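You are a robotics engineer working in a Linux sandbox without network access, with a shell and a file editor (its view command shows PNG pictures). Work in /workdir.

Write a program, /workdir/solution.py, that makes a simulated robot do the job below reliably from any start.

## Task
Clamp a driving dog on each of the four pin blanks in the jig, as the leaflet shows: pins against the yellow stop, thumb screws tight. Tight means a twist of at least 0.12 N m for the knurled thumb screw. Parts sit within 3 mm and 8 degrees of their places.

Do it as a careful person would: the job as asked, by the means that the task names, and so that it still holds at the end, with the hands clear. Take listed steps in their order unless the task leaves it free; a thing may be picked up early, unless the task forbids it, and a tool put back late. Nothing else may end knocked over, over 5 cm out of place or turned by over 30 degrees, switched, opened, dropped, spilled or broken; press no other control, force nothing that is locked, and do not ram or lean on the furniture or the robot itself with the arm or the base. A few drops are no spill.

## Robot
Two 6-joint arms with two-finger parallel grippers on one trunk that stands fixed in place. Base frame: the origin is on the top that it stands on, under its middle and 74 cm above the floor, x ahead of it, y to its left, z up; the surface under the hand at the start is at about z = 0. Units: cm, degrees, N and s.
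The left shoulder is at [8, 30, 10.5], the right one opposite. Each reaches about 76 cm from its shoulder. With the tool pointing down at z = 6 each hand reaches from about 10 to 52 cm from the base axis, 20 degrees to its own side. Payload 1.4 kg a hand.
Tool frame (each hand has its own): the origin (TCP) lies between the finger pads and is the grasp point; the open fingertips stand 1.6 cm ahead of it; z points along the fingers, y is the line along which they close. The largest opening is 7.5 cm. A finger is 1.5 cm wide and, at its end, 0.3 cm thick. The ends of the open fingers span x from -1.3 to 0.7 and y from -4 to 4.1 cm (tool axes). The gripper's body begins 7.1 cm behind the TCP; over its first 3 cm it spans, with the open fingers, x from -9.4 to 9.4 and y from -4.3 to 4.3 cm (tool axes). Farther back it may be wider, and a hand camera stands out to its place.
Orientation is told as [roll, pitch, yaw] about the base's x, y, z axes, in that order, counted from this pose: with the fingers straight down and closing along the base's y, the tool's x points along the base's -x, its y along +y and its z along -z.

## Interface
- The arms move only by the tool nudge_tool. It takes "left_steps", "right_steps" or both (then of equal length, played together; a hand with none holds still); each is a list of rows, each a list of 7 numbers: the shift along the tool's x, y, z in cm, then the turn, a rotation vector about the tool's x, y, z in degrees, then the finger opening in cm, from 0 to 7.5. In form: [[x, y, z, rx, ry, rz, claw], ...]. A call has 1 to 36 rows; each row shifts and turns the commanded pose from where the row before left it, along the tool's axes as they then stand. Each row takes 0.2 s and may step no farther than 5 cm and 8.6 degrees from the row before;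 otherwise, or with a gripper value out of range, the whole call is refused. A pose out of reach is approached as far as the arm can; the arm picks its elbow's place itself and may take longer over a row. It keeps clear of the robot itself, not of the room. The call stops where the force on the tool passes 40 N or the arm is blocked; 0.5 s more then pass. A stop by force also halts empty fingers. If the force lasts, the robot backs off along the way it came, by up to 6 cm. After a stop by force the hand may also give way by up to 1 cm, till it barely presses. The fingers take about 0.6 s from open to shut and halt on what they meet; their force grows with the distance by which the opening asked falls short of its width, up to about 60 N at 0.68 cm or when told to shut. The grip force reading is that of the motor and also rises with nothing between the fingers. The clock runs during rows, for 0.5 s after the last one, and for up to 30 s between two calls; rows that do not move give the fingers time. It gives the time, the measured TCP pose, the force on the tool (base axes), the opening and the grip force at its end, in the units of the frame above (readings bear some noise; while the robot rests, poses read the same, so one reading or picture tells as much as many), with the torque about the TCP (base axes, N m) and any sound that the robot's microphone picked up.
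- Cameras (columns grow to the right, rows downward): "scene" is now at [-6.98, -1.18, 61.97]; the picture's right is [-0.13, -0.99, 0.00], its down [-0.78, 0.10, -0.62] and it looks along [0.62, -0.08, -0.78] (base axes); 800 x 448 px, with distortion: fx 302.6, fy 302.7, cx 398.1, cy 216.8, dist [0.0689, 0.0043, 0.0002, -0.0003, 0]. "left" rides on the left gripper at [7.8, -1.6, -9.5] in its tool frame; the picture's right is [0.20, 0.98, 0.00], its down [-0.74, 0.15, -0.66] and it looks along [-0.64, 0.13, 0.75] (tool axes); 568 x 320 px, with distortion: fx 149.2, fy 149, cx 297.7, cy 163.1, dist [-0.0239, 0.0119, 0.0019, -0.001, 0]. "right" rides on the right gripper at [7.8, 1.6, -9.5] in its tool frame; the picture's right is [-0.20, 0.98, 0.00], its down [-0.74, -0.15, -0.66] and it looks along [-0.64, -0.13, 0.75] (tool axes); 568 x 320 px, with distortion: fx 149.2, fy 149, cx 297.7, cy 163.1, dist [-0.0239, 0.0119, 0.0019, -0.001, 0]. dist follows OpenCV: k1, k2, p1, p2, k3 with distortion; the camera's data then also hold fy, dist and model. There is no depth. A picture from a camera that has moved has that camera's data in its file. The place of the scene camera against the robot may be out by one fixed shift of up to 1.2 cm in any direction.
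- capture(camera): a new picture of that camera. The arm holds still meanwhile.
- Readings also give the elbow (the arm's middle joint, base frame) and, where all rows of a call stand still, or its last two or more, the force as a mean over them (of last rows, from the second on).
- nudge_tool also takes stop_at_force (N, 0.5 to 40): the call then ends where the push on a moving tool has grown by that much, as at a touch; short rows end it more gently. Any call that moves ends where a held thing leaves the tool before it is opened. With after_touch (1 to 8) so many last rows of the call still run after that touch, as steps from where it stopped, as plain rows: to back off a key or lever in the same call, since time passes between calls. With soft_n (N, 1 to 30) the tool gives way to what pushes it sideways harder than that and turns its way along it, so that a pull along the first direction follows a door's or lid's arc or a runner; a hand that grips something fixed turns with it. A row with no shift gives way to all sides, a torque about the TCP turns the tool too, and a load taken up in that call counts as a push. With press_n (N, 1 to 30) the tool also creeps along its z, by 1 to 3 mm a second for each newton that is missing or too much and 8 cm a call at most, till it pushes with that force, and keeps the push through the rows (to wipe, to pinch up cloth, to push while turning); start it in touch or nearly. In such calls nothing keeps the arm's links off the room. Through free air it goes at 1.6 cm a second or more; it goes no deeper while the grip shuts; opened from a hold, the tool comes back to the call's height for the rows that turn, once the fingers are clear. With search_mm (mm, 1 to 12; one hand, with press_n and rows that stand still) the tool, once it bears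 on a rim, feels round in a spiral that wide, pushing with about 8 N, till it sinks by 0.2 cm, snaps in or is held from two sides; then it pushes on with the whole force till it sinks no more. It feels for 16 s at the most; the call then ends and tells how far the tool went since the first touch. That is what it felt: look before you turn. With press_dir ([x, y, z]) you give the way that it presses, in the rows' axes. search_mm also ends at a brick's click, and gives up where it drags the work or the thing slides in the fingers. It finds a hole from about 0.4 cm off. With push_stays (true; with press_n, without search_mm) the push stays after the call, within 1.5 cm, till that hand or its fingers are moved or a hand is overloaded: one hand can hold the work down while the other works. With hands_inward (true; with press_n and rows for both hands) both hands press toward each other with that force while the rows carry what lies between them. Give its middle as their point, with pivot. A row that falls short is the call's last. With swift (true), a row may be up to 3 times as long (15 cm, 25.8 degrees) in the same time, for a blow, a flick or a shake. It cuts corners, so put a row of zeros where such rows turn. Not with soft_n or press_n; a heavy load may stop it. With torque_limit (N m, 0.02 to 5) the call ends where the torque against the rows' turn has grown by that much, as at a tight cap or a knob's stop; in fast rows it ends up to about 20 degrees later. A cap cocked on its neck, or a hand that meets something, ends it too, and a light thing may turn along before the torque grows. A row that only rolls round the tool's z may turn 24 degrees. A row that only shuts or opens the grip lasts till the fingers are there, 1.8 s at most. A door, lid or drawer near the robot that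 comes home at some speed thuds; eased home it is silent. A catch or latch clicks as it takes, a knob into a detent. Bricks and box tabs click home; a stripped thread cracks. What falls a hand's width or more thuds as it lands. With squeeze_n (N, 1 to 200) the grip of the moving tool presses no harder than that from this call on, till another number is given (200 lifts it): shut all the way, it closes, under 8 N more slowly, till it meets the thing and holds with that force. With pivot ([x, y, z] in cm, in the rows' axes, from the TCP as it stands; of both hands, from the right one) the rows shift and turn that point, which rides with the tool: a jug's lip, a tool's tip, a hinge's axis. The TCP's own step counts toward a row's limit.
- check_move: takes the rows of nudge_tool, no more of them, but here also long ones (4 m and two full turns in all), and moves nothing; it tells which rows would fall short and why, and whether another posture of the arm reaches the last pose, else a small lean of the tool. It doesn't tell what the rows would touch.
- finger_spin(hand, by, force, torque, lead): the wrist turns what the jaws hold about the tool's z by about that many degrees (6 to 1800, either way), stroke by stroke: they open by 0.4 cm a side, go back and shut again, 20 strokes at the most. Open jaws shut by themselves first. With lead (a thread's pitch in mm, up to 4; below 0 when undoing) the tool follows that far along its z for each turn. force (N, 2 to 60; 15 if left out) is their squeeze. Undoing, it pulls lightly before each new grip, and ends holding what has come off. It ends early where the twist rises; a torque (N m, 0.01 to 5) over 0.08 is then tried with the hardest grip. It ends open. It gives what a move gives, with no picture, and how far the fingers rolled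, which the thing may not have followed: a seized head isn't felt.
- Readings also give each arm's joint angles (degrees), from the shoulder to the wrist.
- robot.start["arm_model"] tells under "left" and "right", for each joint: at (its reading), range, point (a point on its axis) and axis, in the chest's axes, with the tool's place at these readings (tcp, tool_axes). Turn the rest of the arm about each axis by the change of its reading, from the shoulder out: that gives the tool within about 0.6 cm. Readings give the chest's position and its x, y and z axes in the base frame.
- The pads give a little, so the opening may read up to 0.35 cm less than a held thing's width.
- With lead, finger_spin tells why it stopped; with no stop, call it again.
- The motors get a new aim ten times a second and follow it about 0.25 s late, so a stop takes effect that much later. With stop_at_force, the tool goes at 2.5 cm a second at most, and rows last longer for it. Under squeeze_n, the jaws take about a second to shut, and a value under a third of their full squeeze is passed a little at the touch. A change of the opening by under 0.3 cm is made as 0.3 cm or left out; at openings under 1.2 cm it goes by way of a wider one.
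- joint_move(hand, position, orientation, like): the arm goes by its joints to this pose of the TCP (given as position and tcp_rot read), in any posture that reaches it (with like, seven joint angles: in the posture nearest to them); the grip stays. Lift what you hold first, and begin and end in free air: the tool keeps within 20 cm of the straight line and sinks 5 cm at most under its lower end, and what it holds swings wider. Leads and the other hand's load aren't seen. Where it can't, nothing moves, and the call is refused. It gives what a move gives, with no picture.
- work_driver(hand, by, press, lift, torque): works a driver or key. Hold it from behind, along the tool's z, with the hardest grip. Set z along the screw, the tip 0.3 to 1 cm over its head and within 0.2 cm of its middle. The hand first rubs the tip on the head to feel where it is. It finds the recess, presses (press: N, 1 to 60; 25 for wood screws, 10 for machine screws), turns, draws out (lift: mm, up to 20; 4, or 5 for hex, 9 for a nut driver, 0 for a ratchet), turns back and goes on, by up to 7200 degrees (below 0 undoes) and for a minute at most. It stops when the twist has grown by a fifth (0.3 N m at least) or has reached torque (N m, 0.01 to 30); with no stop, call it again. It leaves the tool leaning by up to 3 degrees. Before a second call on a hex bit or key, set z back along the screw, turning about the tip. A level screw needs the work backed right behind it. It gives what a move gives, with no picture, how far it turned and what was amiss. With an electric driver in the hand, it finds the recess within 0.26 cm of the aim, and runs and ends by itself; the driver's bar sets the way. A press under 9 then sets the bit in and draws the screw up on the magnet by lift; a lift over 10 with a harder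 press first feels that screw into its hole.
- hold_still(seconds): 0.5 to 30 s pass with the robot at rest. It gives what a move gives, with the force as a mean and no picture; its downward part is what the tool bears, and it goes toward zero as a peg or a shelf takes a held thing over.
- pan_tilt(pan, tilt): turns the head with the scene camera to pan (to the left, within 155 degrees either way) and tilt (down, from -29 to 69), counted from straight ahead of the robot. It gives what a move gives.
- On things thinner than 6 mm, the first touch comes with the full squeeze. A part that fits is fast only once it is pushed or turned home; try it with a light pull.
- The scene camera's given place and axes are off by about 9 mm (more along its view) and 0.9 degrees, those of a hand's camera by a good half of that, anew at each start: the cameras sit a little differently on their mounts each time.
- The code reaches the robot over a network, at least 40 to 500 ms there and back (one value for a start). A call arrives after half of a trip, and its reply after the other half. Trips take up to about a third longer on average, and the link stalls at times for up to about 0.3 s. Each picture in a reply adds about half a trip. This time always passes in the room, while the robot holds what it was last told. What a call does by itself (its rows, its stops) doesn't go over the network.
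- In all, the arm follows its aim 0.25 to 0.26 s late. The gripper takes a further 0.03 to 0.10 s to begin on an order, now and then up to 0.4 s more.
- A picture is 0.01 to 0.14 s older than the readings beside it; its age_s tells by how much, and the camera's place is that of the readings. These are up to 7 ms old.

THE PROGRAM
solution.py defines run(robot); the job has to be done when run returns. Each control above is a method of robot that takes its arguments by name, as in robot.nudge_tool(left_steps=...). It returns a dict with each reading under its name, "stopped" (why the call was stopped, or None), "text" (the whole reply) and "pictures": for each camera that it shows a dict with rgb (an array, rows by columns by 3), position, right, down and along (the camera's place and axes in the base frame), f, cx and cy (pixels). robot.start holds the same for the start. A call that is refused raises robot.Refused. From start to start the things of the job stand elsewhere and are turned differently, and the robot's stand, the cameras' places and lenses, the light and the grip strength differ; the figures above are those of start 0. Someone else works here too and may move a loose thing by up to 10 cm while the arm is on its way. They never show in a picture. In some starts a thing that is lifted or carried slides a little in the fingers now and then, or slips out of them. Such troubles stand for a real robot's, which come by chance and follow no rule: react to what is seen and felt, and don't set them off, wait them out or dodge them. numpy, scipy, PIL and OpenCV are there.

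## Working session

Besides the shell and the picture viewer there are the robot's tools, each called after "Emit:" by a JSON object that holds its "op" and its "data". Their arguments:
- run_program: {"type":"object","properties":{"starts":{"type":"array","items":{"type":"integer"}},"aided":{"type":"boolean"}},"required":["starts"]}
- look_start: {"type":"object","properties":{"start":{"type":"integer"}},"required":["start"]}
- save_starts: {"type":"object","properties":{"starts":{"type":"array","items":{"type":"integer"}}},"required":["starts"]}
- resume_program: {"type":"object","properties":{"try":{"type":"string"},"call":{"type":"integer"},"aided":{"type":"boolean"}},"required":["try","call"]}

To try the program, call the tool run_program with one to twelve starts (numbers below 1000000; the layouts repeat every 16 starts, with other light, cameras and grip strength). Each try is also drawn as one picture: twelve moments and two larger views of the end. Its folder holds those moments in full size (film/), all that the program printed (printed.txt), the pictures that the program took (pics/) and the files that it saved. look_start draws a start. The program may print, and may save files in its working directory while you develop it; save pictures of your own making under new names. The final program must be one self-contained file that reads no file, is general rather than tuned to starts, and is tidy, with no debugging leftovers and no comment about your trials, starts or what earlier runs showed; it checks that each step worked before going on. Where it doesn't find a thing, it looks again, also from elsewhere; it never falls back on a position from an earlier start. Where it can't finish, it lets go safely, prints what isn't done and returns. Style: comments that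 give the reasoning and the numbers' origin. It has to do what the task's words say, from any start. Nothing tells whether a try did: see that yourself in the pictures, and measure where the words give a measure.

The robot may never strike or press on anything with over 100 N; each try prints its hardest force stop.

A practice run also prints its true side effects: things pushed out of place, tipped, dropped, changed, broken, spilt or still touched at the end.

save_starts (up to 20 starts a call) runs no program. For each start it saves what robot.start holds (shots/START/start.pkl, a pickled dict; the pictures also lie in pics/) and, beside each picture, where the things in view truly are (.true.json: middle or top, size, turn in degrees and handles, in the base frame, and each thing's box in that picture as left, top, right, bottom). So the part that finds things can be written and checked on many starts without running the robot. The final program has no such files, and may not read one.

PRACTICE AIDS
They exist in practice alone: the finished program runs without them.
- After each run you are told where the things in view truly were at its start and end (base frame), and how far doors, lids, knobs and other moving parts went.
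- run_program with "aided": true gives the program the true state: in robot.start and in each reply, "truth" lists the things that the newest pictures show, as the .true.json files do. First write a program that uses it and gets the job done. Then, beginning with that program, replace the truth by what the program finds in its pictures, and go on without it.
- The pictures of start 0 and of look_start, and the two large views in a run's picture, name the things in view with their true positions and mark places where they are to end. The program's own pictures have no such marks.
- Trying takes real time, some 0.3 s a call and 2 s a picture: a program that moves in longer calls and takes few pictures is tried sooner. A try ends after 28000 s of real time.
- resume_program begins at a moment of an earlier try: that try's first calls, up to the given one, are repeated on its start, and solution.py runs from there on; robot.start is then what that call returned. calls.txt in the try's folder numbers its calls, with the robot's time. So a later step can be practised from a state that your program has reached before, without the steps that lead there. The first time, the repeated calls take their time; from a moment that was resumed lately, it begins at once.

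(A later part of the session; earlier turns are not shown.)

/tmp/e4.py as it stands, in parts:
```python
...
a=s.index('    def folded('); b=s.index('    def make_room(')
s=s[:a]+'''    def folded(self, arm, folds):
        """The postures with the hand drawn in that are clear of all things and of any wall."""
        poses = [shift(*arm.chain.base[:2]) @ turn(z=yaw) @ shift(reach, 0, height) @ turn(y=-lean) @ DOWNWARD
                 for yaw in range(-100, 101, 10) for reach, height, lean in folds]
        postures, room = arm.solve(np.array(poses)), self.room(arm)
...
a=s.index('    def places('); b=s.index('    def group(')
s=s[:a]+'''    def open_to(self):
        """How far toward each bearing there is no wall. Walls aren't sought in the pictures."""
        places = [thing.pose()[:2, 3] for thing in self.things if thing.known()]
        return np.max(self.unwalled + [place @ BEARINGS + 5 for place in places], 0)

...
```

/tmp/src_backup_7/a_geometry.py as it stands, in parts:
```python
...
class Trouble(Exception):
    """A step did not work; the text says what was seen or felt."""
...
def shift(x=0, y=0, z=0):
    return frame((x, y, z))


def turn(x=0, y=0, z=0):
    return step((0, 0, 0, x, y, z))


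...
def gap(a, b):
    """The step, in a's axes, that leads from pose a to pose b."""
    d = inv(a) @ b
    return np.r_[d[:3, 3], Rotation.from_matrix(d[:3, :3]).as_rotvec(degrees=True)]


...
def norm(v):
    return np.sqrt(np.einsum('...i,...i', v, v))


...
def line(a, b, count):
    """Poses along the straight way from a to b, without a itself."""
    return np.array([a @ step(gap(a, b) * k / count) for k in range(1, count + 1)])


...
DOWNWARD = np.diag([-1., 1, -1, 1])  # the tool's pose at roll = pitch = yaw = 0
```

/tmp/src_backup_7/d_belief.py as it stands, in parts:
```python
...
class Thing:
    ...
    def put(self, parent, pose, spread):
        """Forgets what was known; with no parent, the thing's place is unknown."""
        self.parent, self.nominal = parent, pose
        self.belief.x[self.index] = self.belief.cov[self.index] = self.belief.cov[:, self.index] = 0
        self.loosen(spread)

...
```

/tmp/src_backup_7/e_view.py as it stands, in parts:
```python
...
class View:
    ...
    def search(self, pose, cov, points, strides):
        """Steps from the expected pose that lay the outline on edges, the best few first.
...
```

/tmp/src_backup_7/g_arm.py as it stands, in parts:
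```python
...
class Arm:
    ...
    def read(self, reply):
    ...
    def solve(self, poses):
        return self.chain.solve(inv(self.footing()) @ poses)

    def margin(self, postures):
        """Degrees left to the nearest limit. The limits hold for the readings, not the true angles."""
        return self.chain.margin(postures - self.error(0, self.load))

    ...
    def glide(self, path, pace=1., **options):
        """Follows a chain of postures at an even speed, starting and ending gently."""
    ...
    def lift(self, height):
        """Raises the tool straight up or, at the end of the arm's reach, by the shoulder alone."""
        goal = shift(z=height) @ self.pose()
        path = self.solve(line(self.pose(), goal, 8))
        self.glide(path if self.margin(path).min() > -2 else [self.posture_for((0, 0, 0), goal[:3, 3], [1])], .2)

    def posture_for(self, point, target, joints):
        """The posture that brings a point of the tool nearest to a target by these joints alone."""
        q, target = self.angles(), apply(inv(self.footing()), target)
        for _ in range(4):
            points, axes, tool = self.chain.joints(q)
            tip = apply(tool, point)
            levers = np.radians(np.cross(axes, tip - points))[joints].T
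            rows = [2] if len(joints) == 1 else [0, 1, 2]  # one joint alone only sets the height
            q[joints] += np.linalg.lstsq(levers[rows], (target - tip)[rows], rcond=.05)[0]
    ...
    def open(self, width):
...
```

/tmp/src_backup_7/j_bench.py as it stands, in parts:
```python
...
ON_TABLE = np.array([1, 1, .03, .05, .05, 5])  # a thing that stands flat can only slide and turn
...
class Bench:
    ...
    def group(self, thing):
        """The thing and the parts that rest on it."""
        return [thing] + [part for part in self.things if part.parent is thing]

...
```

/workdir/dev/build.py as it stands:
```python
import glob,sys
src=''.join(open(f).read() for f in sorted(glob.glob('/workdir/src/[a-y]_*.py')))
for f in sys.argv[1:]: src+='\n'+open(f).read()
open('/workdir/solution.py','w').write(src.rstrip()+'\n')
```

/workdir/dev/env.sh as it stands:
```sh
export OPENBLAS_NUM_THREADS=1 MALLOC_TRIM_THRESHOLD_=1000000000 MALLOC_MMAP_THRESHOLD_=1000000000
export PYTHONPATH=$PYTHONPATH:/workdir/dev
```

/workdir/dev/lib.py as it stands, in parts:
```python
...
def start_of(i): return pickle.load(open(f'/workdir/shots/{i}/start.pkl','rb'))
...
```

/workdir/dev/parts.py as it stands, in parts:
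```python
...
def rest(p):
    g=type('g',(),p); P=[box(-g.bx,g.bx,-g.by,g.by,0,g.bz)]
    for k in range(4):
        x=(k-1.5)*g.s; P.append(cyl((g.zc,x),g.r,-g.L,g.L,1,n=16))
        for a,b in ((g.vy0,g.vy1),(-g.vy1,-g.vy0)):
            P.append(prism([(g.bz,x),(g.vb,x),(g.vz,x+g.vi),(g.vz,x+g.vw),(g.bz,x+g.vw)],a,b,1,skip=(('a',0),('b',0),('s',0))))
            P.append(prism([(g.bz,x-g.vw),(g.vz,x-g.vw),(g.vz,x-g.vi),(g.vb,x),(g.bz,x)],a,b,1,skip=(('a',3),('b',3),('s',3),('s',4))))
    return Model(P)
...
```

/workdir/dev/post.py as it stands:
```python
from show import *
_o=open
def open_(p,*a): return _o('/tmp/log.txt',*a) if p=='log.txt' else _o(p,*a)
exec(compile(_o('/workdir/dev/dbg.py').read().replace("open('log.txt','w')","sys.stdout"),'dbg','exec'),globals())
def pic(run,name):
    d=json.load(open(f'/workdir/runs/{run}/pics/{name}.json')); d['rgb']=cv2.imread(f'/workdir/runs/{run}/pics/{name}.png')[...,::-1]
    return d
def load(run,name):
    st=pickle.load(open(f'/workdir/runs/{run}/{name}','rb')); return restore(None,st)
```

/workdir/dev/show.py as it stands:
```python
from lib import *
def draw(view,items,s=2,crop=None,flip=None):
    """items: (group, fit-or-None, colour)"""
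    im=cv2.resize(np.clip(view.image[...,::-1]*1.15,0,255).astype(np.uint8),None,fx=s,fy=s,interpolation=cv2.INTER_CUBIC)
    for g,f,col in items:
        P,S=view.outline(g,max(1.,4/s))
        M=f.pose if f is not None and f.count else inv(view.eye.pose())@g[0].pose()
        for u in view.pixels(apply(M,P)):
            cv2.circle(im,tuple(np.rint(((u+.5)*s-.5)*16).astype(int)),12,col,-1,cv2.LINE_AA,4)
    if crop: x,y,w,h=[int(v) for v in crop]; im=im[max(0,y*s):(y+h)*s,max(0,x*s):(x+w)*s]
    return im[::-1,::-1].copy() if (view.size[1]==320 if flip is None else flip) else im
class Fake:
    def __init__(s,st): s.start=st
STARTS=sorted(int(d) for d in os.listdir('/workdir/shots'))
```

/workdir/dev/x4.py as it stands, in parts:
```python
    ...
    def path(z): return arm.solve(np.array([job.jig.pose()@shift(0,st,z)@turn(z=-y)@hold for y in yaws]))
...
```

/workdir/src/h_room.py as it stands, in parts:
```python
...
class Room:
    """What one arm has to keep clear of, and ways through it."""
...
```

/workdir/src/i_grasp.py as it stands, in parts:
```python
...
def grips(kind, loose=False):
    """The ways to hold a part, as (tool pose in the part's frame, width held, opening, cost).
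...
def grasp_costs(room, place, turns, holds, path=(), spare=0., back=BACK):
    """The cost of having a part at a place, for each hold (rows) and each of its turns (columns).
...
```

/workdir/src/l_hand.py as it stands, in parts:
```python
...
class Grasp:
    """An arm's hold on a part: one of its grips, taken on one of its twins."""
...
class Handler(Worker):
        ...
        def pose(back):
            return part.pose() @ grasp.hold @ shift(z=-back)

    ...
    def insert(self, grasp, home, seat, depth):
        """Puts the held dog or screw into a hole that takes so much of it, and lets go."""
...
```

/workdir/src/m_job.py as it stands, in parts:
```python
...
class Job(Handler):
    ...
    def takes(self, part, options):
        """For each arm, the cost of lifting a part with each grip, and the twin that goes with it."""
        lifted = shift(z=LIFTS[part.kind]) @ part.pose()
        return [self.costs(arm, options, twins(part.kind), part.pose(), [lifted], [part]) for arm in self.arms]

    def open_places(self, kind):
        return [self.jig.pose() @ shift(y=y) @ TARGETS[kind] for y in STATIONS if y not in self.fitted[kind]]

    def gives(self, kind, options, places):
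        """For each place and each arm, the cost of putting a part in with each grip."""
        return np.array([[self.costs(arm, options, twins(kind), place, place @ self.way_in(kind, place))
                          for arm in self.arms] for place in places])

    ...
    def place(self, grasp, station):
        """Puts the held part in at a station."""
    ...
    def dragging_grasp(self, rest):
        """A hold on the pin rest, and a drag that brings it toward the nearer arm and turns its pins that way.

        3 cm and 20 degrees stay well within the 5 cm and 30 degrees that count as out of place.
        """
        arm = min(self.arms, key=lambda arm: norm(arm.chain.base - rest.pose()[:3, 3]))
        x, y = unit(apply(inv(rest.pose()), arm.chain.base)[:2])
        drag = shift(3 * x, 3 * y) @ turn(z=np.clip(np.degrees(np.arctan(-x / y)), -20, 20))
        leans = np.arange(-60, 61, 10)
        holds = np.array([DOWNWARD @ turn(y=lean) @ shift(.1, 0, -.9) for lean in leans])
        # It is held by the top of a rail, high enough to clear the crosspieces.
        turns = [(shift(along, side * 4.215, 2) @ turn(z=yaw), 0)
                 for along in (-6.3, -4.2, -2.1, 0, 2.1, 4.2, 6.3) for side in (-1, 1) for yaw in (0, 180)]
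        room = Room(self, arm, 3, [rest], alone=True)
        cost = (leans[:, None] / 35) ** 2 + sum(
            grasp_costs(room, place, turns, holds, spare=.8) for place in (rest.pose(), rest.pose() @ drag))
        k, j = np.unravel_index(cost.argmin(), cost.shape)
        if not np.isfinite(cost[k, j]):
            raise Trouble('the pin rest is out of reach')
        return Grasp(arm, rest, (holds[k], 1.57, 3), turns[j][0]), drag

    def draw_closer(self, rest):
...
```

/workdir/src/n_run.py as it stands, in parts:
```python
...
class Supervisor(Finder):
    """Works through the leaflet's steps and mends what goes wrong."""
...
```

```bash
cd /workdir && . dev/env.sh && sed -n 1,200p src/c_shapes.py | grep -n -A22 "def pin_rest\|pin rest" | head -60; cat > dev/t_far2.py <<'E'
from dry2 import *
ST=start_of(0)
b=Supervisor(Fake(ST)); J=shift(43,-5.4)@turn(z=-90); b.jig.put(b.belief,J,ON_TABLE)
r=b.stores['pin']; arm=b.arms[0]; print(arm.chain.base)
for p in b.parts['pin'][:3]: p.parent=None
for y in (2,6):
  for yaw in (-35,-20,0,10):
    r.put(b.belief,shift(75,y)@turn(z=yaw),ON_TABLE); room=Room(b,arm,3,[r],alone=True)
    out=[]
    for along,z,spare in ((-6.3,2,.8),(-6.3,2,.3),(-7.4,2,.8),(-7.4,2,.3),(-7.4,2.5,.8),(-7.4,2.5,.3)):
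        leans=np.arange(-60,61,2.5)
        holds = np.array([DOWNWARD @ turn(y=lean) @ shift(.1, 0, -.9) for lean in leans])
        turns=[(shift(along,side*4.215,z)@turn(z=a),0) for side in(-1,1) for a in(0,180)]
        c=grasp_costs(room,r.pose(),turns,holds,spare=spare)
        ok=leans[np.isfinite(c).any(1)]
        out.append(f'{abs(ok).min():.0f}-{abs(ok).max():.0f}' if len(ok) else '--')
    print(y,yaw,out)
E
cd dev; python t_far2.py
```

```text
150:    'pin rest': rest_shape(),
151-    'screw block': Shape().box(-4.5, 4.5, -4.5, 4.5, 0, 1.72).done(),
152-}
153:STORES = {'dog': 'dog block', 'pin': 'pin rest', 'screw': 'screw block'}
154-# where the parts wait in their stores
155-PLACES = {
156-    'dog': [shift(x, y, 5) @ turn(z=90) for x in (-3.2, 3.2) for y in (-3.2, 3.2)],
157-    'pin': [shift(x, 0, 2.6) @ turn(z=90) for x in PIN_PLACES],
158-    'screw': [shift(x, y, 2.7) for x in (-2.6, 2.6) for y in (-2.6, 2.6)],
159-}
160-# balls (x, y, z, radius) round a part that is carried
161-PART_BALLS = {
162-    'dog': np.array([(0, 0, 0, 1.8)] + [(0, 0, z, .35) for z in np.linspace(-TAIL + .3, -2, 4)]),
163-    'pin': np.array([(x, 0, 0, .7) for x in np.linspace(-7, 7, 13)]),
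164-    'screw': np.array([(0, 0, 0, 1.2), (0, 0, .3 - SHANK, .35)]),
165-}
166-
167-
[ 5.99 30.01  6.41]
2 -35 ['--', '50-50', '48-50', '48-52', '48-52', '48-52']
2 -20 ['50-50', '50-52', '48-50', '48-52', '48-52', '48-52']
2 0 ['--', '--', '--', '--', '--', '--']
2 10 ['--', '--', '--', '--', '--', '--']
6 -35 ['45-50', '45-52', '42-50', '42-52', '42-52', '42-52']
6 -20 ['48-50', '48-52', '45-50', '45-52', '45-52', '45-52']
6 0 ['--', '45-50', '--', '42-50', '--', '45-52']
6 10 ['--', '--', '--', '--', '--', '--']
```

```bash
cd /workdir && . dev/env.sh && python - <<'E'
import sys
sys.path.insert(0,'/workdir/dev'); from edit import sub
sub('m_job.py','''        leans = np.arange(-60, 61, 10)
        holds = np.array([DOWNWARD @ turn(y=lean) @ shift(.1, 0, -.9) for lean in leans])
        # It is held by the top of a rail, high enough to clear the crosspieces.
        turns = [(shift(along, side * 4.215, 2) @ turn(z=yaw), 0)
                 for along in (-6.3, -4.2, -2.1, 0, 2.1, 4.2, 6.3) for side in (-1, 1) for yaw in (0, 180)]
        room = Room(self, arm, 3, [rest], alone=True)
        cost = (leans[:, None] / 35) ** 2 + sum(
            grasp_costs(room, place, turns, holds, spare=.8) for place in (rest.pose(), rest.pose() @ drag))
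        k, j = np.unravel_index(cost.argmin(), cost.shape)
        if not np.isfinite(cost[k, j]):
            raise Trouble('the pin rest is out of reach')
        return Grasp(arm, rest, (holds[k], 1.57, 3), turns[j][0]), drag
''','''        leans = np.arange(-55, 56, 2.5)
        holds = np.array([DOWNWARD @ turn(y=lean) @ shift(.1, 0, -.9) for lean in leans])
        # It is held by the top of a rail, high enough to clear the crosspieces.
        turns = [(shift(along, side * 4.215, 2) @ turn(z=yaw), 0)
                 for along in (-7.5, -6.3, -4.2, -2.1, 0, 2.1, 4.2, 6.3, 7.5) for side in (-1, 1) for yaw in (0, 180)]
        room = Room(self, arm, 3, [rest], alone=True)
        for spare in (.8, .3):
            cost = (leans[:, None] / 35) ** 2 + sum(
                grasp_costs(room, place, turns, holds, spare=spare) for place in (rest.pose(), rest.pose() @ drag))
            k, j = np.unravel_index(cost.argmin(), cost.shape)
            if np.isfinite(cost[k, j]):
                return Grasp(arm, rest, (holds[k], 1.57, 3), turns[j][0]), drag
        raise Trouble('the pin rest is out of reach')
''')
E
cat > dev/t_far.py <<'E'
from dry2 import *
ST=start_of(0)
b=Supervisor(Fake(ST)); J=shift(43,-5.4)@turn(z=-90); b.jig.put(b.belief,J,ON_TABLE)
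r=b.stores['pin']; r.put(b.belief,shift(75,0),ON_TABLE)
for p in b.parts['pin'][:3]: p.parent=None
P=b.parts['pin'][3]; O=grips('pin'); G=b.gives('pin',O,b.open_places('pin'))[:,:,0]
def can():
    t=np.array(b.takes(P,O))[:,0]
    return np.isfinite((t+G).min((1,2))).sum()
def trial(x,y,yaw):
    r.put(b.belief,shift(x,y)@turn(z=yaw),ON_TABLE)
    far=min(norm((P.pose()[:3,3]-a.chain.base-(2,0,0))[:2]) for a in b.arms)
    n=can()
    if n==4: return f'{far:.1f}:ok  '
    try: g,drag=b.dragging_grasp(r)
    except Trouble: return f'{far:.1f}:{n}ND '
    r.nominal=r.nominal@drag
    return f'{far:.1f}:{n}>{can()} '
for x in map(float,sys.argv[1:]):
  for y in (2,4,6,8,10,14):
    print(x,y,*[trial(x,y,a) for a in (-35,-20,-10,0,10,20,35)],flush=True)
E
cd dev; time python t_far.py 74 75
```

```text
74.0 2 76.6:0>4  77.9:2ND  77.9:0>4  77.5:0ND  77.1:ok   76.4:ok   75.2:ok  
74.0 4 77.1:0>4  77.2:0ND  77.1:0ND  76.8:0ND  76.4:ok   75.8:ok   74.6:ok  
74.0 6 76.3:0>4  76.5:0>4  76.5:0ND  76.2:0>4  75.8:ok   75.2:ok   74.0:ok  
74.0 8 75.6:0>4  75.9:0>4  75.8:0ND  75.6:0ND  75.2:ok   74.6:ok   73.5:ok  
74.0 10 75.0:ok   75.3:0>4  75.2:0>4  75.0:3ND  74.7:ok   74.1:ok   73.0:ok  
74.0 14 73.8:ok   74.2:0>4  74.2:0>4  74.1:3>4  73.7:ok   73.3:ok   72.2:ok  
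75.0 2 77.5:0>4  78.8:0ND  78.8:0>4  78.5:0ND  78.0:0ND  77.4:ok   76.2:ok  
75.0 4 78.0:0>4  78.2:0ND  78.1:0ND  77.8:0ND  77.3:ok   76.7:ok   75.6:ok  
75.0 6 77.3:0>4  77.5:0>4  77.4:0ND  77.1:0>4  76.7:ok   76.1:ok   75.0:ok  
75.0 8 76.6:0>4  76.8:0>4  76.8:0ND  76.5:0ND  76.1:ok   75.6:ok   74.5:ok  
75.0 10 75.9:0>4  76.2:0>4  76.2:0>4  76.0:0ND  75.6:ok   75.1:ok   74.0:ok  
75.0 14 74.8:ok   75.2:0>4  75.2:0>4  75.0:0>4  74.7:ok   74.2:ok   73.2:ok  
real	0m17.402s
user	0m17.015s
sys	0m0.380s
```

```bash
cd /workdir && grep -n "grip 1.5" runs/036_start320/log.txt | head; at=$(grep -n "grip 1.5" runs/036_start320/log.txt | head -1 | cut -d: -f1); sed -n "$((at-14)),$((at+12))p" runs/036_start320/log.txt | sed 's/ lead \[.*//; s/\[ */[/g; s/  */ /g' | cut -c1-160; grep -l "grip 1.5[0-9]" runs/03[0-6]*/log.txt
```

```text
runs/030_start207/log.txt
runs/032_start223/log.txt
runs/034_start239/log.txt
runs/036_start335/log.txtsed: invalid option -- '1'
Usage: sed [OPTION]... {script-only-if-no-other-script} [input-file]...

  -n, --quiet, --silent
                 suppress automatic printing of pattern space
      --debug
                 annotate program execution
  -e script, --expression=script
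                 add the script to the commands to be executed
  -f script-file, --file=script-file
                 add the contents of script-file to the commands to be executed
  --follow-symlinks
                 follow symlinks when processing in place
  -i[SUFFIX], --in-place[=SUFFIX]
                 edit files in place (makes backup if SUFFIX supplied)
  -l N, --line-length=N
                 specify the desired line-wrap length for the 'l' command
  --posix
                 disable all GNU extensions.
  -E, -r, --regexp-extended
                 use extended regular expressions in the script
                 (for portability use POSIX -E).
  -s, --separate
                 consider files as separate rather than as a single,
                 continuous long stream.
      --sandbox
                 operate in sandbox mode (disable e/r/w commands).
  -u, --unbuffered
                 load minimal amounts of data from the input files and flush
                 the output buffers more often
  -z, --null-data
                 separate lines by NUL characters
      --help     display this help and exit
      --version  output version information and exit

If no -e, --expression, -f, or --file option is given, then the first
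non-option argument is taken as the sed script to interpret.  All
remaining arguments are names of input files; if no input files are
specified, then the standard input is read.

GNU sed home page: <https://www.gnu.org/software/sed/>.
General help using GNU software: <https://www.gnu.org/gethelp/>.
```

```bash
cd /workdir && grep -n "grip \|^PLAN\|^SLIDE\|pin rest" runs/036_start320/log.txt | sed 's/\[ */[/g; s/  */ /g' | cut -c1-130 | sed -n 14,75p
```

```text
291: grip 1.09
295: pin rest q=0.57 n=679 s=3.5 moved [-0.06 0.06 -0.28 0.21 0.16 -0.05] z -0.0
318:SLIDE left stroke 2.4 z [0.34 0. -0.94]
338: grip 1.14
345:SLIDE left stroke 2.4 z [0.34 0. -0.94]
360: grip 1.12
368:PLAN pin 1 -> -10.5 left w=1.2 hold [-0.82 0.45 0.45] z [0.8 -0.33 -0.5 ]
373: pin rest q=0.63 n=615 s=2.2 moved [-0.2 -0.11 -0.05 0.18 -0.08 -0.05] z -0.01
378: pin rest q=0.57 n=542 s=2.5 moved [0.11 0.11 -0.02 0.04 0.04 0.17] z -0.01
383: pin rest q=0.60 n=626 s=2.9 moved [0.09 0.07 -0.02 0.02 0.03 0.1 ] z -0.01
392: grip 1.1
396: pin rest q=0.55 n=660 s=1.4 moved [-0.11 -0.08 0.04 -0.04 -0.01 -0.21] z -0.01
418:SLIDE left stroke 2.4 z [0.34 0. -0.94]
437: grip 1.1
444:SLIDE left stroke 2.4 z [0.34 0. -0.94]
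460: grip 1.14
468:PLAN pin 2 -> 3.5 left w=1.2 hold [6.89 0.43 0.59] z [0.72 -0.27 -0.64]
473: pin rest q=0.62 n=415 s=0.4 moved [-0.16 -0.11 -0.1 0.08 0.04 -0.21] z -0.01
478: pin rest q=0.58 n=357 s=0.6 moved [0.05 0.02 0.04 -0.04 -0.01 0.04] z -0.01
484: pin rest q=0.60 n=359 s=1.2 moved [0.01 0.02 -0.05 0.02 0.01 0.03] z -0.01
488: grip 1.09
492: pin rest q=0.62 n=332 s=3.6 moved [-0.21 -0.01 0.04 -0. -0. -0.18] z -0.01
516:SLIDE left stroke 2.4 z [0.34 0.15 -0.93]
541: grip 1.14
549:SLIDE left stroke 2.4 z [0.34 0.15 -0.93]
564: grip 1.16
572:PLAN pin 3 -> 10.5 left w=1.2 hold [6.89 0.52 0.52] z [0.8 -0.22 -0.56]
576: pin rest q=0.61 n=313 s=2.9 moved [-0.31 -0.09 -0.12 0.18 0.07 -0.4 ] z -0.01
581: pin rest q=0.63 n=335 s=1.5 moved [-0.02 0.03 -0.06 0.05 0.03 -0.11] z -0.01
586: pin rest q=0.64 n=349 s=1.6 moved [-0. 0.04 0.01 0.03 0.01 -0.07] z -0.01
598: grip 1.09
602: pin rest q=0.65 n=389 s=4.3 moved [-0.15 0.12 0.02 -0.01 -0.01 -0.37] z -0.01
625:SLIDE left stroke 2.4 z [0.34 0.29 -0.89]
645: grip 1.14
652:SLIDE left stroke 2.4 z [0.34 0.29 -0.89]
665: grip 1.12
673:PLAN screw 0 -> -10.5 right w=2.18 hold [-0.42 0. 1.18] z [0.12 0.23 -0.97]
693: grip 2.07
774: grip 2.08
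782: grip 2.08
790: grip 2.08
798: grip 2.07
806: grip 2.08
814: grip 2.08
822: grip 2.08
830: grip 2.07
838: grip 2.07
846: grip 2.08
854: grip 2.09
862: grip 2.08
872: grip 2.08
888:PLAN screw 1 -> -3.5 right w=2.18 hold [-0.41 -0.07 1.18] z [0.08 0.25 -0.97]
909: grip 2.07
984: grip 2.07
992: grip 2.07
1000: grip 2.09
1008: grip 2.07
1016: grip 2.08
1024: grip 2.08
1032: grip 2.08
1040: grip 2.08
1048: grip 2.08
```

```bash
cd /workdir && . dev/env.sh; grep -n "pin rest" runs/036_start320/log.txt | sed 's/\[ */[/g; s/  */ /g' | cut -c1-130 | head -6; sed -n 268,300p runs/036_start320/log.txt | grep -v "fingers q"| sed 's/ lead \[.*//; s/\[ */[/g; s/  */ /g' | cut -c1-160; cd dev; python - <<'E'
from post import *
for n in ('dog0','pin0','pin1','pin2','pin3','screw0'):
    j=load('036_start320',n+'.pkl'); r=j.stores['pin'].pose(); print(n,r[:2,3],gap(np.eye(4),r)[5].round(1))
E
```

```text
9: find pin rest True [72.87 6.26] 32.5
275: pin rest q=0.64 n=758 s=2.5 moved [0.72 0.05 -0.38 0.93 -0.21 1.01] z -0.0
280: pin rest q=0.57 n=625 s=7.2 moved [-0.28 -0.21 -0.01 0.01 0.02 -0.27] z -0.0
285: pin rest q=0.57 n=688 s=0.8 moved [-0.02 0. 0.02 -0.02 -0.03 -0. ] z -0.0
295: pin rest q=0.57 n=679 s=3.5 moved [-0.06 0.06 -0.28 0.21 0.16 -0.05] z -0.0
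373: pin rest q=0.63 n=615 s=2.2 moved [-0.2 -0.11 -0.05 0.18 -0.08 -0.05] z -0.01
SAVED pin0.pkl call 134
PLAN pin 0 -> -3.5 left w=1.2 hold [-0.02 0.29 0.57] z [0.65 -0.42 -0.63]
 resync
 move right n=10 short [0.05 0.2 0.78 -0.6 -0.01 -0.21] q [28.9 -14. 94.2 73.3 88.2 0.2] tw -0.02 w 2.48
 move left n=13 short [-0.22 -0.35 -0.23 -0.08 -0.16 -0.21] q [24.1 49.9 57.3 21.8 82.9 -41.5] tw 0.13 w 2.26
-- view 50 left call 139 [64.77 4.78 7.43]
 pin rest q=0.64 n=758 s=2.5 moved [0.72 0.05 -0.38 0.93 -0.21 1.01] z -0.0
 pin q=0.64 n=69 s=0.1 moved [-0.02 -0.01 -0. -0. -0.02 -0.01] z 2.6
 move left n=2 short [0.1 -0.34 0.32 -0.42 -0.02 0.25] q [23.4 52.8 56.4 20.2 83.9 -41.9] tw -0.02 w 2.26
-- view 51 left call 141 [65.35 4.54 5.75]
 pin rest q=0.57 n=625 s=7.2 moved [-0.28 -0.21 -0.01 0.01 0.02 -0.27] z -0.0
 pin q=0.54 n=56 s=0.3 moved [-0. -0.01 0. -0. 0.01 0.11] z 2.6
 move left n=6 short [0.03 0.21 0.25 -0.42 -0.07 -0.14] q [24.3 57.9 48.9 22.2 84.2 -41.2] tw -0.03 w 2.26
-- view 52 left call 143 [66.62 3.58 5.04]
 pin rest q=0.57 n=688 s=0.8 moved [-0.02 0. 0.02 -0.02 -0.03 -0. ] z -0.0
 pin q=0.52 n=65 s=0.1 moved [-0. 0. -0. -0. 0. 0.] z 2.6
 move left n=18 short [-0.07 -0.28 0.69 -0.24 -0.03 -0.1 ] q [24.7 66.9 35.5 26.4 84.5 -41.1] tw -0.04 w 2.26
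 move left n=1 short [0. -0. 0. -0.68 0.15 0. ] q [24.6 66.9 35.2 27.3 84.5 -41.1] tw -0.03 w 2.26
 move left n=1 short [-0. 0. -0. -0.22 0.13 0. ] q [24.6 66.9 35.2 27.1 84.5 -41.1] tw -0.05 w 2.26
 trim left 0.078
 grip 1.09
 resync
 move left n=10 short [0. -0.34 -0.08 -1.07 -0. 0. ] q [24.6 68.6 27.2 36. 84.6 -41.1] tw -0.01 w 1.09
-- view 53 left call 150 [67.5 2.84 4.55]
 pin rest q=0.57 n=679 s=3.5 moved [-0.06 0.06 -0.28 0.21 0.16 -0.05] z -0.0
 pin q=0.61 n=48 s=1.5 moved [-0.04 0.03 0.06 -0.02 -0.24 0.09] in jig [-9.03 25.2 4.08] [-48.11 -31.04 2.39]
 resync
 move left n=14 short [-0.16 -0.35 -0.71 0.16 -1.21 -0.06] q [27.3 16.7 91.1 49.1 52.8 -54.4] tw -0.04 w 1.09
-- view 54 left call 153 [39.08 4.54 12.08]
 jig q=0.68 n=974 s=2.1 moved [-0.06 0.2 0.18 0.23 -0.24 0.14] z -0.0
dog0 [72.86  6.27] 32.5
pin0 [73.44  6.57] 32.5
pin1 [73.73  6.19] 32.2
pin2 [73.67  6.1 ] 32.2
pin3 [73.52  5.99] 32.1
screw0 [73.27  6.01] 31.4
```

```bash
cd /workdir && sed -n 572,625p runs/036_start320/log.txt | grep -v "fingers q"| sed 's/ lead \[.*//; s/\[ */[/g; s/  */ /g' | cut -c1-160; ls runs/036_start320/film | head -20
```

```text
PLAN pin 3 -> 10.5 left w=1.2 hold [6.89 0.52 0.52] z [0.8 -0.22 -0.56]
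 move left n=11 short [0.27 -0.23 -0.1 -0.62 0.07 -0.01] q [15.1 49.3 67.2 8.1 91.5 -58.5] tw 0.0 w 2.26
-- view 95 left call 308 [69.42 16.65 6.24]
 pin rest q=0.61 n=313 s=2.9 moved [-0.31 -0.09 -0.12 0.18 0.07 -0.4 ] z -0.01
 pin q=0.36 n=33 s=0.2 moved [-0. -0.02 0.01 -0.01 -0.03 -0.02] z 2.6
 move left n=3 short [-0.01 0.32 -0.27 -0.53 -0.08 -0.03] q [15.5 53.9 60.5 9.9 91.5 -58.7] tw 0.05 w 2.26
-- view 96 left call 310 [70.98 15.94 5.64]
 pin rest q=0.63 n=335 s=1.5 moved [-0.02 0.03 -0.06 0.05 0.03 -0.11] z -0.01
 pin q=0.37 n=35 s=0.1 moved [-0. -0. 0.01 -0. -0.02 -0.07] z 2.6
 move left n=7 short [0.02 0.05 0.12 0.06 0.12 0.06] q [15.5 60. 51.7 12. 91.2 -58.9] tw 0.06 w 2.26
-- view 97 left call 312 [72.85 15.4 4.7 ]
 pin rest q=0.64 n=349 s=1.6 moved [-0. 0.04 0.01 0.03 0.01 -0.07] z -0.01
 pin q=0.38 n=33 s=0.1 moved [-0. -0. 0.01 -0. -0.02 -0.01] z 2.6
 resync
 move left n=21 short [-0. 0.37 -0.59 0.71 -0.04 0. ] q [15.5 68.9 37.5 17.1 91.3 -58.9] tw 0.01 w 2.26
 move left n=1 short [0. -0.19 -0. -0.14 0. -0. ] q [15.4 69.2 37.5 17.4 91.2 -58.9] tw 0.04 w 2.26
 move left n=1 short [-0. -0.11 -0. 0.6 -0. 0. ] q [15.5 69.1 38.3 16.6 91.3 -58.9] tw -0.03 w 2.26
 move left n=1 short [0. 0.13 0. 0.03 -0. 0. ] q [15.4 68.5 38.3 16.5 91.3 -58.9] tw -0.01 w 2.26
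 move left n=1 short [-0. 0.1 -0. -0. -0. -0. ] q [15.5 68.6 38.3 16.5 91.3 -58.9] tw -0.01 w 2.26
 move left n=1 short [-0. 0.1 0. 0. 0. 0. ] q [15.5 68.6 38.3 16.5 91.3 -58.9] tw 0.0 w 2.26
 move left n=1 short [0. 0.1 0. 0. -0. 0. ] q [15.5 68.6 38.3 16.5 91.3 -58.9] tw -0.01 w 2.26
 move left n=1 short [-0. 0.08 -0. 0. -0. -0. ] q [15.5 68.6 38.3 16.5 91.3 -58.9] tw 0.01 w 2.26
 trim left 0.032
 grip 1.09
 resync
 move left n=6 short [0. -1.1 0.17 -1.54 -0. 0. ] q [15.5 69.5 32.9 23.6 91.3 -58.9] tw 0.01 w 1.09
-- view 98 left call 325 [74.32 15.04 4.02]
 pin rest q=0.65 n=389 s=4.3 moved [-0.15 0.12 0.02 -0.01 -0.01 -0.37] z -0.01
 pin q=0.54 n=20 s=0.4 moved [-0. -0.01 -0.01 0.01 0.32 0. ] in jig [-15.37 35.82 3.23] [-48.44 -30.57 1.5 ]
 resync
 move left n=9 short [0.03 0.07 -1.17 0.08 -1.24 -0.03] q [15.7 39.6 54.2 67.6 58.7 -72.2] tw -0.04 w 1.09
-- view 99 left call 328 [52.54 11.44 12.27]
 jig q=0.61 n=772 s=2.6 moved [-0.04 0.24 -0.05 0.13 -0.05 0.18] z 0.0
 pin q=0.55 n=20 s=0.0 moved [0.01 -0. 0. 0. 0.02 -0. ] in jig [-10.23 9.91 11.34] [-57.28 -0.33 1.52]
 resync
 move left n=3 short [0.01 -0.67 -0.16 -1.02 -0.81 0.24] q [16.9 40.6 61. 59.5 58.6 -70.9] tw -0.03 w 1.09
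-- view 100 left call 331 [52.64 10.12 8.58]
 jig q=0.60 n=759 s=0.7 moved [0.03 0. 0.01 0.03 0.02 -0.02] z 0.0
 pin q=0.48 n=17 s=0.1 moved [-0. -0. -0. 0. -0.02 -0.03] in jig [-9.03 10.13 7.62] [-57.29 -0.08 1.26]
 resync
 move left n=6 short [-0.03 -0.71 0.34 -0.72 -0.46 -0.25] q [17. 40.6 64.9 54.8 58.4 -70.4] tw -0.05 w 1.09
-- view 101 left call 334 [52.85 9.92 6.97]
 jig q=0.61 n=727 s=0.2 moved [0.01 -0.01 -0.01 -0. 0.01 -0.02] z 0.0
 pin q=0.61 n=18 s=0.0 moved [-0. -0. -0. 0. -0.01 -0.02] in jig [-8.8 10.38 6.09] [-57.29 -0.35 0.74]
 move left n=7 short [-0. -0.12 0.53 -0.48 -0.05 0.03] q [17.1 40.1 67.1 52. 57.9 -70.6] tw 0.08 w 1.09
 move left n=5 short [-0.13 0.23 0.16 0.41 0.51 -0.19] q [13.9 37. 63.5 59.8 56.4 -74. ] tw 0.05 w 2.29
-- view 102 left call 339 [52.59 12.2 10.4 ]
 jig q=0.59 n=720 s=1.7 moved [-0.07 0.03 -0.06 -0.06 0.04 0.08] z 0.0
 pin q=0.50 n=35 s=0.0 moved [0.01 0. 0. 0. 0. -0. ] in jig [-8.6 10.5 5.64] [57.3 -0. -0. ]
SLIDE left stroke 2.4 z [0.34 0.29 -0.89]
00_0s.png
01_52s.png
02_109s.png
03_187s.png
04_304s.png
05_478s.png
06_785s.png
07_978s.png
08_1208s.png
09_1500s.png
10_1850s.png
11_2180s.png
```

```bash
cd /workdir && . dev/env.sh && python - <<'E'
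import glob,re,numpy as np
for f in sorted(glob.glob('runs/03[46]_start*/log.txt')):
    L=open(f).read().split('\n'); out={'dog':[],'pin':[],'screw':[]}
    k=None
    for l in L:
        if l.startswith('PLAN'): k=l.split()[1]; g=False
        elif k and 'grip' in l: g=True
        elif k and g and l.startswith('   '+k+' q=') and 'in jig' in l:
            z=float(re.search(r'in jig \[([^\]]*)\]',l).group(1).split()[2]); out[k].append(round(z-{'dog':5,'pin':2.6,'screw':2.7}[k],1)); k=None
    print(f[5:17],int(f[14:17])%16,out)
E
```

```text
034_start224 0 {'dog': [4.2, 4.2, 4.2, 4.4], 'pin': [0.7, 1.2, 0.4, 0.7], 'screw': [2.5, 2.5, 3.2, 2.6]}
034_start225 1 {'dog': [4.2, 4.2, 4.0, 4.4], 'pin': [2.1, 2.4, 2.3, 2.1], 'screw': [2.8, 2.9, 2.8, 2.8]}
034_start226 2 {'dog': [2.8, 4.2, 4.3, 4.5], 'pin': [1.2, 0.9, 0.3, 0.6], 'screw': [2.7, 2.7, 2.4, 2.8]}
034_start227 3 {'dog': [4.4, 3.8, 4.2, 4.4], 'pin': [2.3, 2.1, 2.1, 2.3], 'screw': [2.7, 2.8, 2.6, 2.5]}
034_start228 4 {'dog': [4.2, 4.5, 4.1, 4.2], 'pin': [2.2, 2.4, 2.2, 2.3], 'screw': [2.6, 2.7, 2.7, 2.8]}
034_start229 5 {'dog': [4.3, 4.5, 4.4, 4.2], 'pin': [2.2, 2.4, 2.2, 1.7], 'screw': [2.7, 2.7, 2.7, 2.7]}
034_start230 6 {'dog': [4.3, 4.4, 4.3, 4.0], 'pin': [2.2, 2.2, 2.0, 2.0], 'screw': [2.5, 2.8, 2.7, 2.7]}
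034_start231 7 {'dog': [4.3, 4.3, 4.4, 4.3], 'pin': [2.2, 2.3, 2.3, 2.1], 'screw': [2.6, 2.7, 2.7, 2.8]}
034_start232 8 {'dog': [4.3, 4.3, 4.3, 4.3], 'pin': [2.2, 2.4, 2.1, 2.0], 'screw': [2.6, 2.7, 2.6, 2.7]}
034_start233 9 {'dog': [4.2, 4.3, 4.3, 4.4], 'pin': [2.2, 2.3, 1.6, 2.2], 'screw': [2.7, 2.8, 2.8, 2.8]}
034_start236 12 {'dog': [4.2, 4.4, 4.3, 4.3], 'pin': [2.5, 2.3, 2.3, 2.2], 'screw': [2.7, 2.8, 2.8, 2.7]}
034_start239 15 {'dog': [4.3, 4.3, 4.4, 4.6], 'pin': [2.2, 1.0, 0.8, 1.1], 'screw': [2.7, 2.6, 2.5, 2.6]}
036_start320 0 {'dog': [4.2, 4.2, 4.2, 4.5], 'pin': [1.5, 1.4, 0.8, 0.6], 'screw': [2.8, 3.0, 2.8, 2.7]}
036_start321 1 {'dog': [0.5, 4.4, 4.3, 4.4, 4.5], 'pin': [2.3, 2.3, 2.3, 2.0], 'screw': [2.6, 2.6, 2.9, 2.7]}
036_start322 2 {'dog': [4.2, 4.5, 4.3, 4.4], 'pin': [1.2, 0.5, 0.3, 0.4], 'screw': [2.7, 2.8, 2.6, 2.5]}
036_start323 3 {'dog': [4.2, 4.1, 4.2, 3.3], 'pin': [2.3, 2.2, 2.2, 2.3], 'screw': [3.0, 2.6, 2.8, 2.6]}
036_start326 6 {'dog': [4.3, 4.4, 4.3, 3.9], 'pin': [2.2, 2.2, 2.0, 1.9], 'screw': [2.5, 2.6, 2.5, 2.6]}
036_start327 7 {'dog': [4.2, 4.4, 4.2, 4.5], 'pin': [2.1, 2.2, 2.4, 2.1], 'screw': [2.8, 2.8, 2.7, 2.8]}
036_start328 8 {'dog': [4.2, 4.3, 4.3, 4.4], 'pin': [2.2, 2.3, 2.3, 2.1], 'screw': [2.7, 2.6, 2.7, 2.7]}
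036_start330 10 {'dog': [4.2, 4.4, 4.3, 4.8], 'pin': [2.3, 2.3, 2.2, 2.2], 'screw': [2.8, 2.7, 2.8, 2.7]}
036_start332 12 {'dog': [4.1, 4.3, 4.0, 4.5], 'pin': [2.2, 2.4, 2.4, 2.2], 'screw': [2.7, 2.8, 2.8, 2.8]}
036_start333 13 {'dog': [4.2, 4.5, 4.4, 4.4], 'pin': [2.4, 2.3, 2.4, 2.0], 'screw': [2.6, 2.7, 2.7, 2.8]}
036_start334 14 {'dog': [4.1, 4.4, 4.4, 4.4], 'pin': [-0.0, 0.8, 1.4, 0.2], 'screw': [2.1, 1.0, 2.4, 2.7, 2.4]}
036_start335 15 {'dog': [4.2, 4.3, 4.4, 4.6], 'pin': [2.4, 1.3, 1.1, 0.7], 'screw': [2.8, 3.0, 3.0, 2.6]}
```

```bash
cd /workdir && . dev/env.sh && python - <<'E'
import sys
sys.path.insert(0,'/workdir/dev'); from edit import sub
sub('g_arm.py','''        """Raises the tool straight up or, at the end of the arm's reach, by the shoulder alone."""
        goal = shift(z=height) @ self.pose()
        path = self.solve(line(self.pose(), goal, 8))
        self.glide(path if self.margin(path).min() > -2 else [self.posture_for((0, 0, 0), goal[:3, 3], [1])], .2)
''','''        """Raises the tool straight up or, at the end of the arm's reach, by the shoulder alone.

        At full stretch a pin's weight holds the hand back by 2 cm; the aim is then raised by as much.
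        """
        goal = aim = shift(z=height) @ self.pose()
        for _ in range(3):
            path = self.solve(line(self.pose(), aim, 8))
            self.glide(path if self.margin(path).min() > -2 else [self.posture_for((0, 0, 0), aim[:3, 3], [1])], .2)
            short = (goal - self.pose())[2, 3]
            if short < .5:
                break
            aim = shift(z=short) @ aim
''')
sub('m_job.py','''        3 cm and 20 degrees stay well within the 5 cm and 30 degrees that count as out of place.
        """
''','''        The drags stay well within the 5 cm and 30 degrees that count as out of place.
        """
''')
sub('m_job.py','''        drag = shift(3 * x, 3 * y) @ turn(z=np.clip(np.degrees(np.arctan(-x / y)), -20, 20))
''','')
sub('m_job.py','''        for spare in (.8, .3):
            cost''','''        for (length, most), spare in product(((3, 20), (3.4, 10), (3.8, 0)), (.8, .3)):
            drag = shift(length * x, length * y) @ turn(z=np.clip(np.degrees(np.arctan(-x / y)), -most, most))
            cost''')
E
head -30 src/a_geometry.py
```

```text
"""Clamps a driving dog on each of four pin blanks, in the leaflet's order: dogs, pins, thumb screws.

The holes leave under a millimetre of room, while the arms read centimetres wrong and stick in
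their joints. So the program keeps one estimate (a Kalman filter) of where each thing is and of how
each arm and camera errs, feeds it by fitting the things' outlines to the pictures, and steers the
joints with their friction allowed for. Units: cm, degrees, N. A pose is a 4 x 4 matrix.
"""
from contextlib import contextmanager, suppress
from itertools import islice

import cv2
import numpy as np
from scipy.fft import irfft2, rfft2
from scipy.optimize import linear_sum_assignment
from scipy.sparse.csgraph import dijkstra
from scipy.spatial.transform import Rotation


class Trouble(Exception):
    """A step did not work; the text says what was seen or felt."""


class Stopped(Trouble):
    """The robot did not carry a move through."""


class Missing(Trouble):
    def __init__(self, thing, how='is not seen where it should be'):
        super().__init__(f'the {thing.kind} {how}')
        self.thing = thing
```

```bash
cd /workdir && . dev/env.sh && sed -i 's/^from itertools import islice$/from itertools import islice, product/' src/a_geometry.py && cd dev && time python t_far.py 74 75 76
```

```text
74.0 2 76.6:0>4  77.9:2>4  77.9:0>4  77.5:0ND  77.1:ok   76.4:ok   75.2:ok  
74.0 4 77.1:0>4  77.2:0>4  77.1:0>4  76.8:0ND  76.4:ok   75.8:ok   74.6:ok  
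74.0 6 76.3:0>4  76.5:0>4  76.5:0>4  76.2:0>4  75.8:ok   75.2:ok   74.0:ok  
74.0 8 75.6:0>4  75.9:0>4  75.8:0>4  75.6:0>4  75.2:ok   74.6:ok   73.5:ok  
74.0 10 75.0:ok   75.3:0>4  75.2:0>4  75.0:3>4  74.7:ok   74.1:ok   73.0:ok  
74.0 14 73.8:ok   74.2:0>4  74.2:0>4  74.1:3>4  73.7:ok   73.3:ok   72.2:ok  
75.0 2 77.5:0>4  78.8:0>4  78.8:0>4  78.5:0ND  78.0:0ND  77.4:ok   76.2:ok  
75.0 4 78.0:0>4  78.2:0>2  78.1:0>3  77.8:0ND  77.3:ok   76.7:ok   75.6:ok  
75.0 6 77.3:0>4  77.5:0>4  77.4:0>4  77.1:0>4  76.7:ok   76.1:ok   75.0:ok  
75.0 8 76.6:0>4  76.8:0>4  76.8:0>4  76.5:0>4  76.1:ok   75.6:ok   74.5:ok  
75.0 10 75.9:0>4  76.2:0>4  76.2:0>4  76.0:0>4  75.6:ok   75.1:ok   74.0:ok  
75.0 14 74.8:ok   75.2:0>4  75.2:0>4  75.0:0>4  74.7:ok   74.2:ok   73.2:ok  
76.0 2 78.5:0>4  79.7:0>0  79.7:0>4  79.4:0ND  78.9:0ND  78.3:ok   77.1:ok  
76.0 4 78.9:0>4  79.1:0>0  79.0:0>0  78.7:0ND  78.3:0ND  77.7:ok   76.5:ok  
76.0 6 78.2:0>4  78.4:0>4  78.3:0>4  78.1:0>4  77.7:0ND  77.1:ok   76.0:ok  
76.0 8 77.5:0>4  77.8:0>4  77.7:0>4  77.5:0>4  77.1:0ND  76.5:ok   75.4:ok  
76.0 10 76.9:0>4  77.2:0>4  77.2:0>4  77.0:0>4  76.6:0>4  76.1:ok   75.0:ok  
76.0 14 75.8:3>4  76.1:0>4  76.2:0>4  76.0:0>4  75.7:ok   75.2:ok   74.2:ok  
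real	0m28.694s
user	0m28.229s
sys	0m0.436s
```

```bash
cd /workdir && cat dev/x12.py; cat dev/x10.py
```

```text
# drop test: one station; each kind is dropped once; a part that is not recovered is given up
def run(robot):
    global STATIONS
    t0=time.time()
    job=Supervisor(robot); job.survey(); job.survey=lambda:None
    rng=np.random.default_rng(int(abs(robot.start['left_position'][0]*100+robot.start['right_position'][1]*1e4)))
    STATIONS=(STATIONS[rng.integers(4)],)
    count={k:0 for k in STORES}; dropped={}
    bring=Handler.bring
    view0=Bench.view
    def vw(s,arm=None,picture=None):
        v=view0(s,arm,picture)
        if _HUNT:
            key={'dog':'driving dog','pin':'pin blank','screw':'thumb screw'}[_HUNT[0]]
            tr=robot.last.get('truth',[]); tr=tr['things'] if isinstance(tr,dict) else tr
            for t in tr:
                if key in t.get('name',''):
                    m=np.array(t['centre'])
                    if not any(p.known() and p is not _HUNT[1] and norm(p.pose()[:2,3]-m[:2])<1.3 for p in s.parts[_HUNT[0]]): log('   TRUTH',{k:v for k,v in t.items() if k!='name'})
        return v
    Bench.view=vw
    def br(s,grasp,home,seat,way):
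        kind=grasp.part.kind; arm=grasp.arm; part=grasp.part
        if kind in KINDS and not count[kind]:
            count[kind]=1; place=home.pose()@seat
            turns=[(t@inv(grasp.twin),c) for t,c in twins(kind)]
            cost=grasp_costs(Room(job,arm,grasp.opening),place,turns,inv(part.local())[None],place@way,-.2)
            path=job.room(arm).route(job.stand_off(arm,place@way[0]@turns[cost.argmin()][0]@inv(part.local())))
            share=rng.choice([.1,.25,.45,.7,1]); rec=[]
            class Stop(Exception): pass
            def grab(c,**k): rec.extend(c); raise Stop
            arm.send=grab
            try: arm.glide(path)
            except Stop: pass
            del arm.send
            k=max(int(share*(len(rec)-2)),2); rows=[]
            for n,aim in enumerate(arm.chain.tool(np.array(rec[:k+1]))):
                for p in line(arm.aim,aim,int(max(norm(gap(arm.aim,aim).reshape(2,3))/(4.95,8.4)))+1):
                    row=np.rint(gap(arm.aim,p)*np.repeat((100,10),3))/np.repeat((100,10),3)
                    rows.append([*row.tolist(),0. if n<k-1 else grasp.opening+1]); arm.aim=arm.aim@step(row)
            r=robot.nudge_tool(**{arm.side+'_steps':rows[:36]}); arm.read(r); arm.resync(); arm.grip(35)
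            log('DROP',kind,share,part.pose()[:3,3]); dropped[kind]=part; _HUNT[:]=kind,part; raise Stopped('dev drop')
        return bring(s,grasp,home,seat,way)
    Handler.bring=br
    for kind in STORES:
        trouble=None; job.failures=0; c0=time.process_time(); notes=[]; gave=False; _HUNT[:]=[]
        for _ in range(12):
            try:
                if trouble: job.recover(trouble)
                if kind in dropped and not gave and (job.failures>TRIES or time.process_time()-c0>CPU):
                    p=dropped[kind]; gave=True; notes.append('GAVE UP'); log('GAVE UP')
                    for a in job.arms:
                        if a.held: job.set_down(a); job.back_off(a)
                    job.lose(p); job.parts[kind].remove(p); job.failures=0; _HUNT[:]=[]
                    if kind==KINDS[-1]: break
                job.fit_next(kind); notes.append('ok'); break
            except (Trouble,robot.Refused,np.linalg.LinAlgError) as e:
                notes.append(str(e)[:45]); trouble=e; job.failures+=1
        print(kind,round(time.process_time()-c0),'s:',' | '.join(notes[1:]))
        if notes[-1]!='ok' or kind==KINDS[-1]: break
    job.finish()
_HUNT=[]
run=guarded(run)
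# resume from a saved state: dev/resume.txt names the pickle
def run(robot):
    st=pickle.load(open(RESUME,'rb')); job=restore(robot,st)
    for a in job.arms: a.read(robot.start)
    job.survey=lambda:None
    if 'trouble' in RESUME:
        job.failures=1; job.recover(Trouble('resumed'))
    if 'ONLY' in globals():
        trouble=None
        for _ in range(8):
            try:
                if trouble: job.recover(trouble)
                job.fit_next(ONLY); break
            except Trouble as e:
                print('Trouble',e); trouble=e; job.failures+=1
    else: job.work()
    job.finish(); print(job.done)
run=guarded(run)
```

```bash
cd /workdir && . dev/env.sh && rm -rf /tmp/src_backup_8 && cp -r src /tmp/src_backup_8 && echo "KINDS=['dog','pin','screw']; TRIES=3; CPU=240" > /tmp/r.py; python dev/build.py dev/dbg.py /tmp/r.py dev/x12.py
```

```text
(no output)
```

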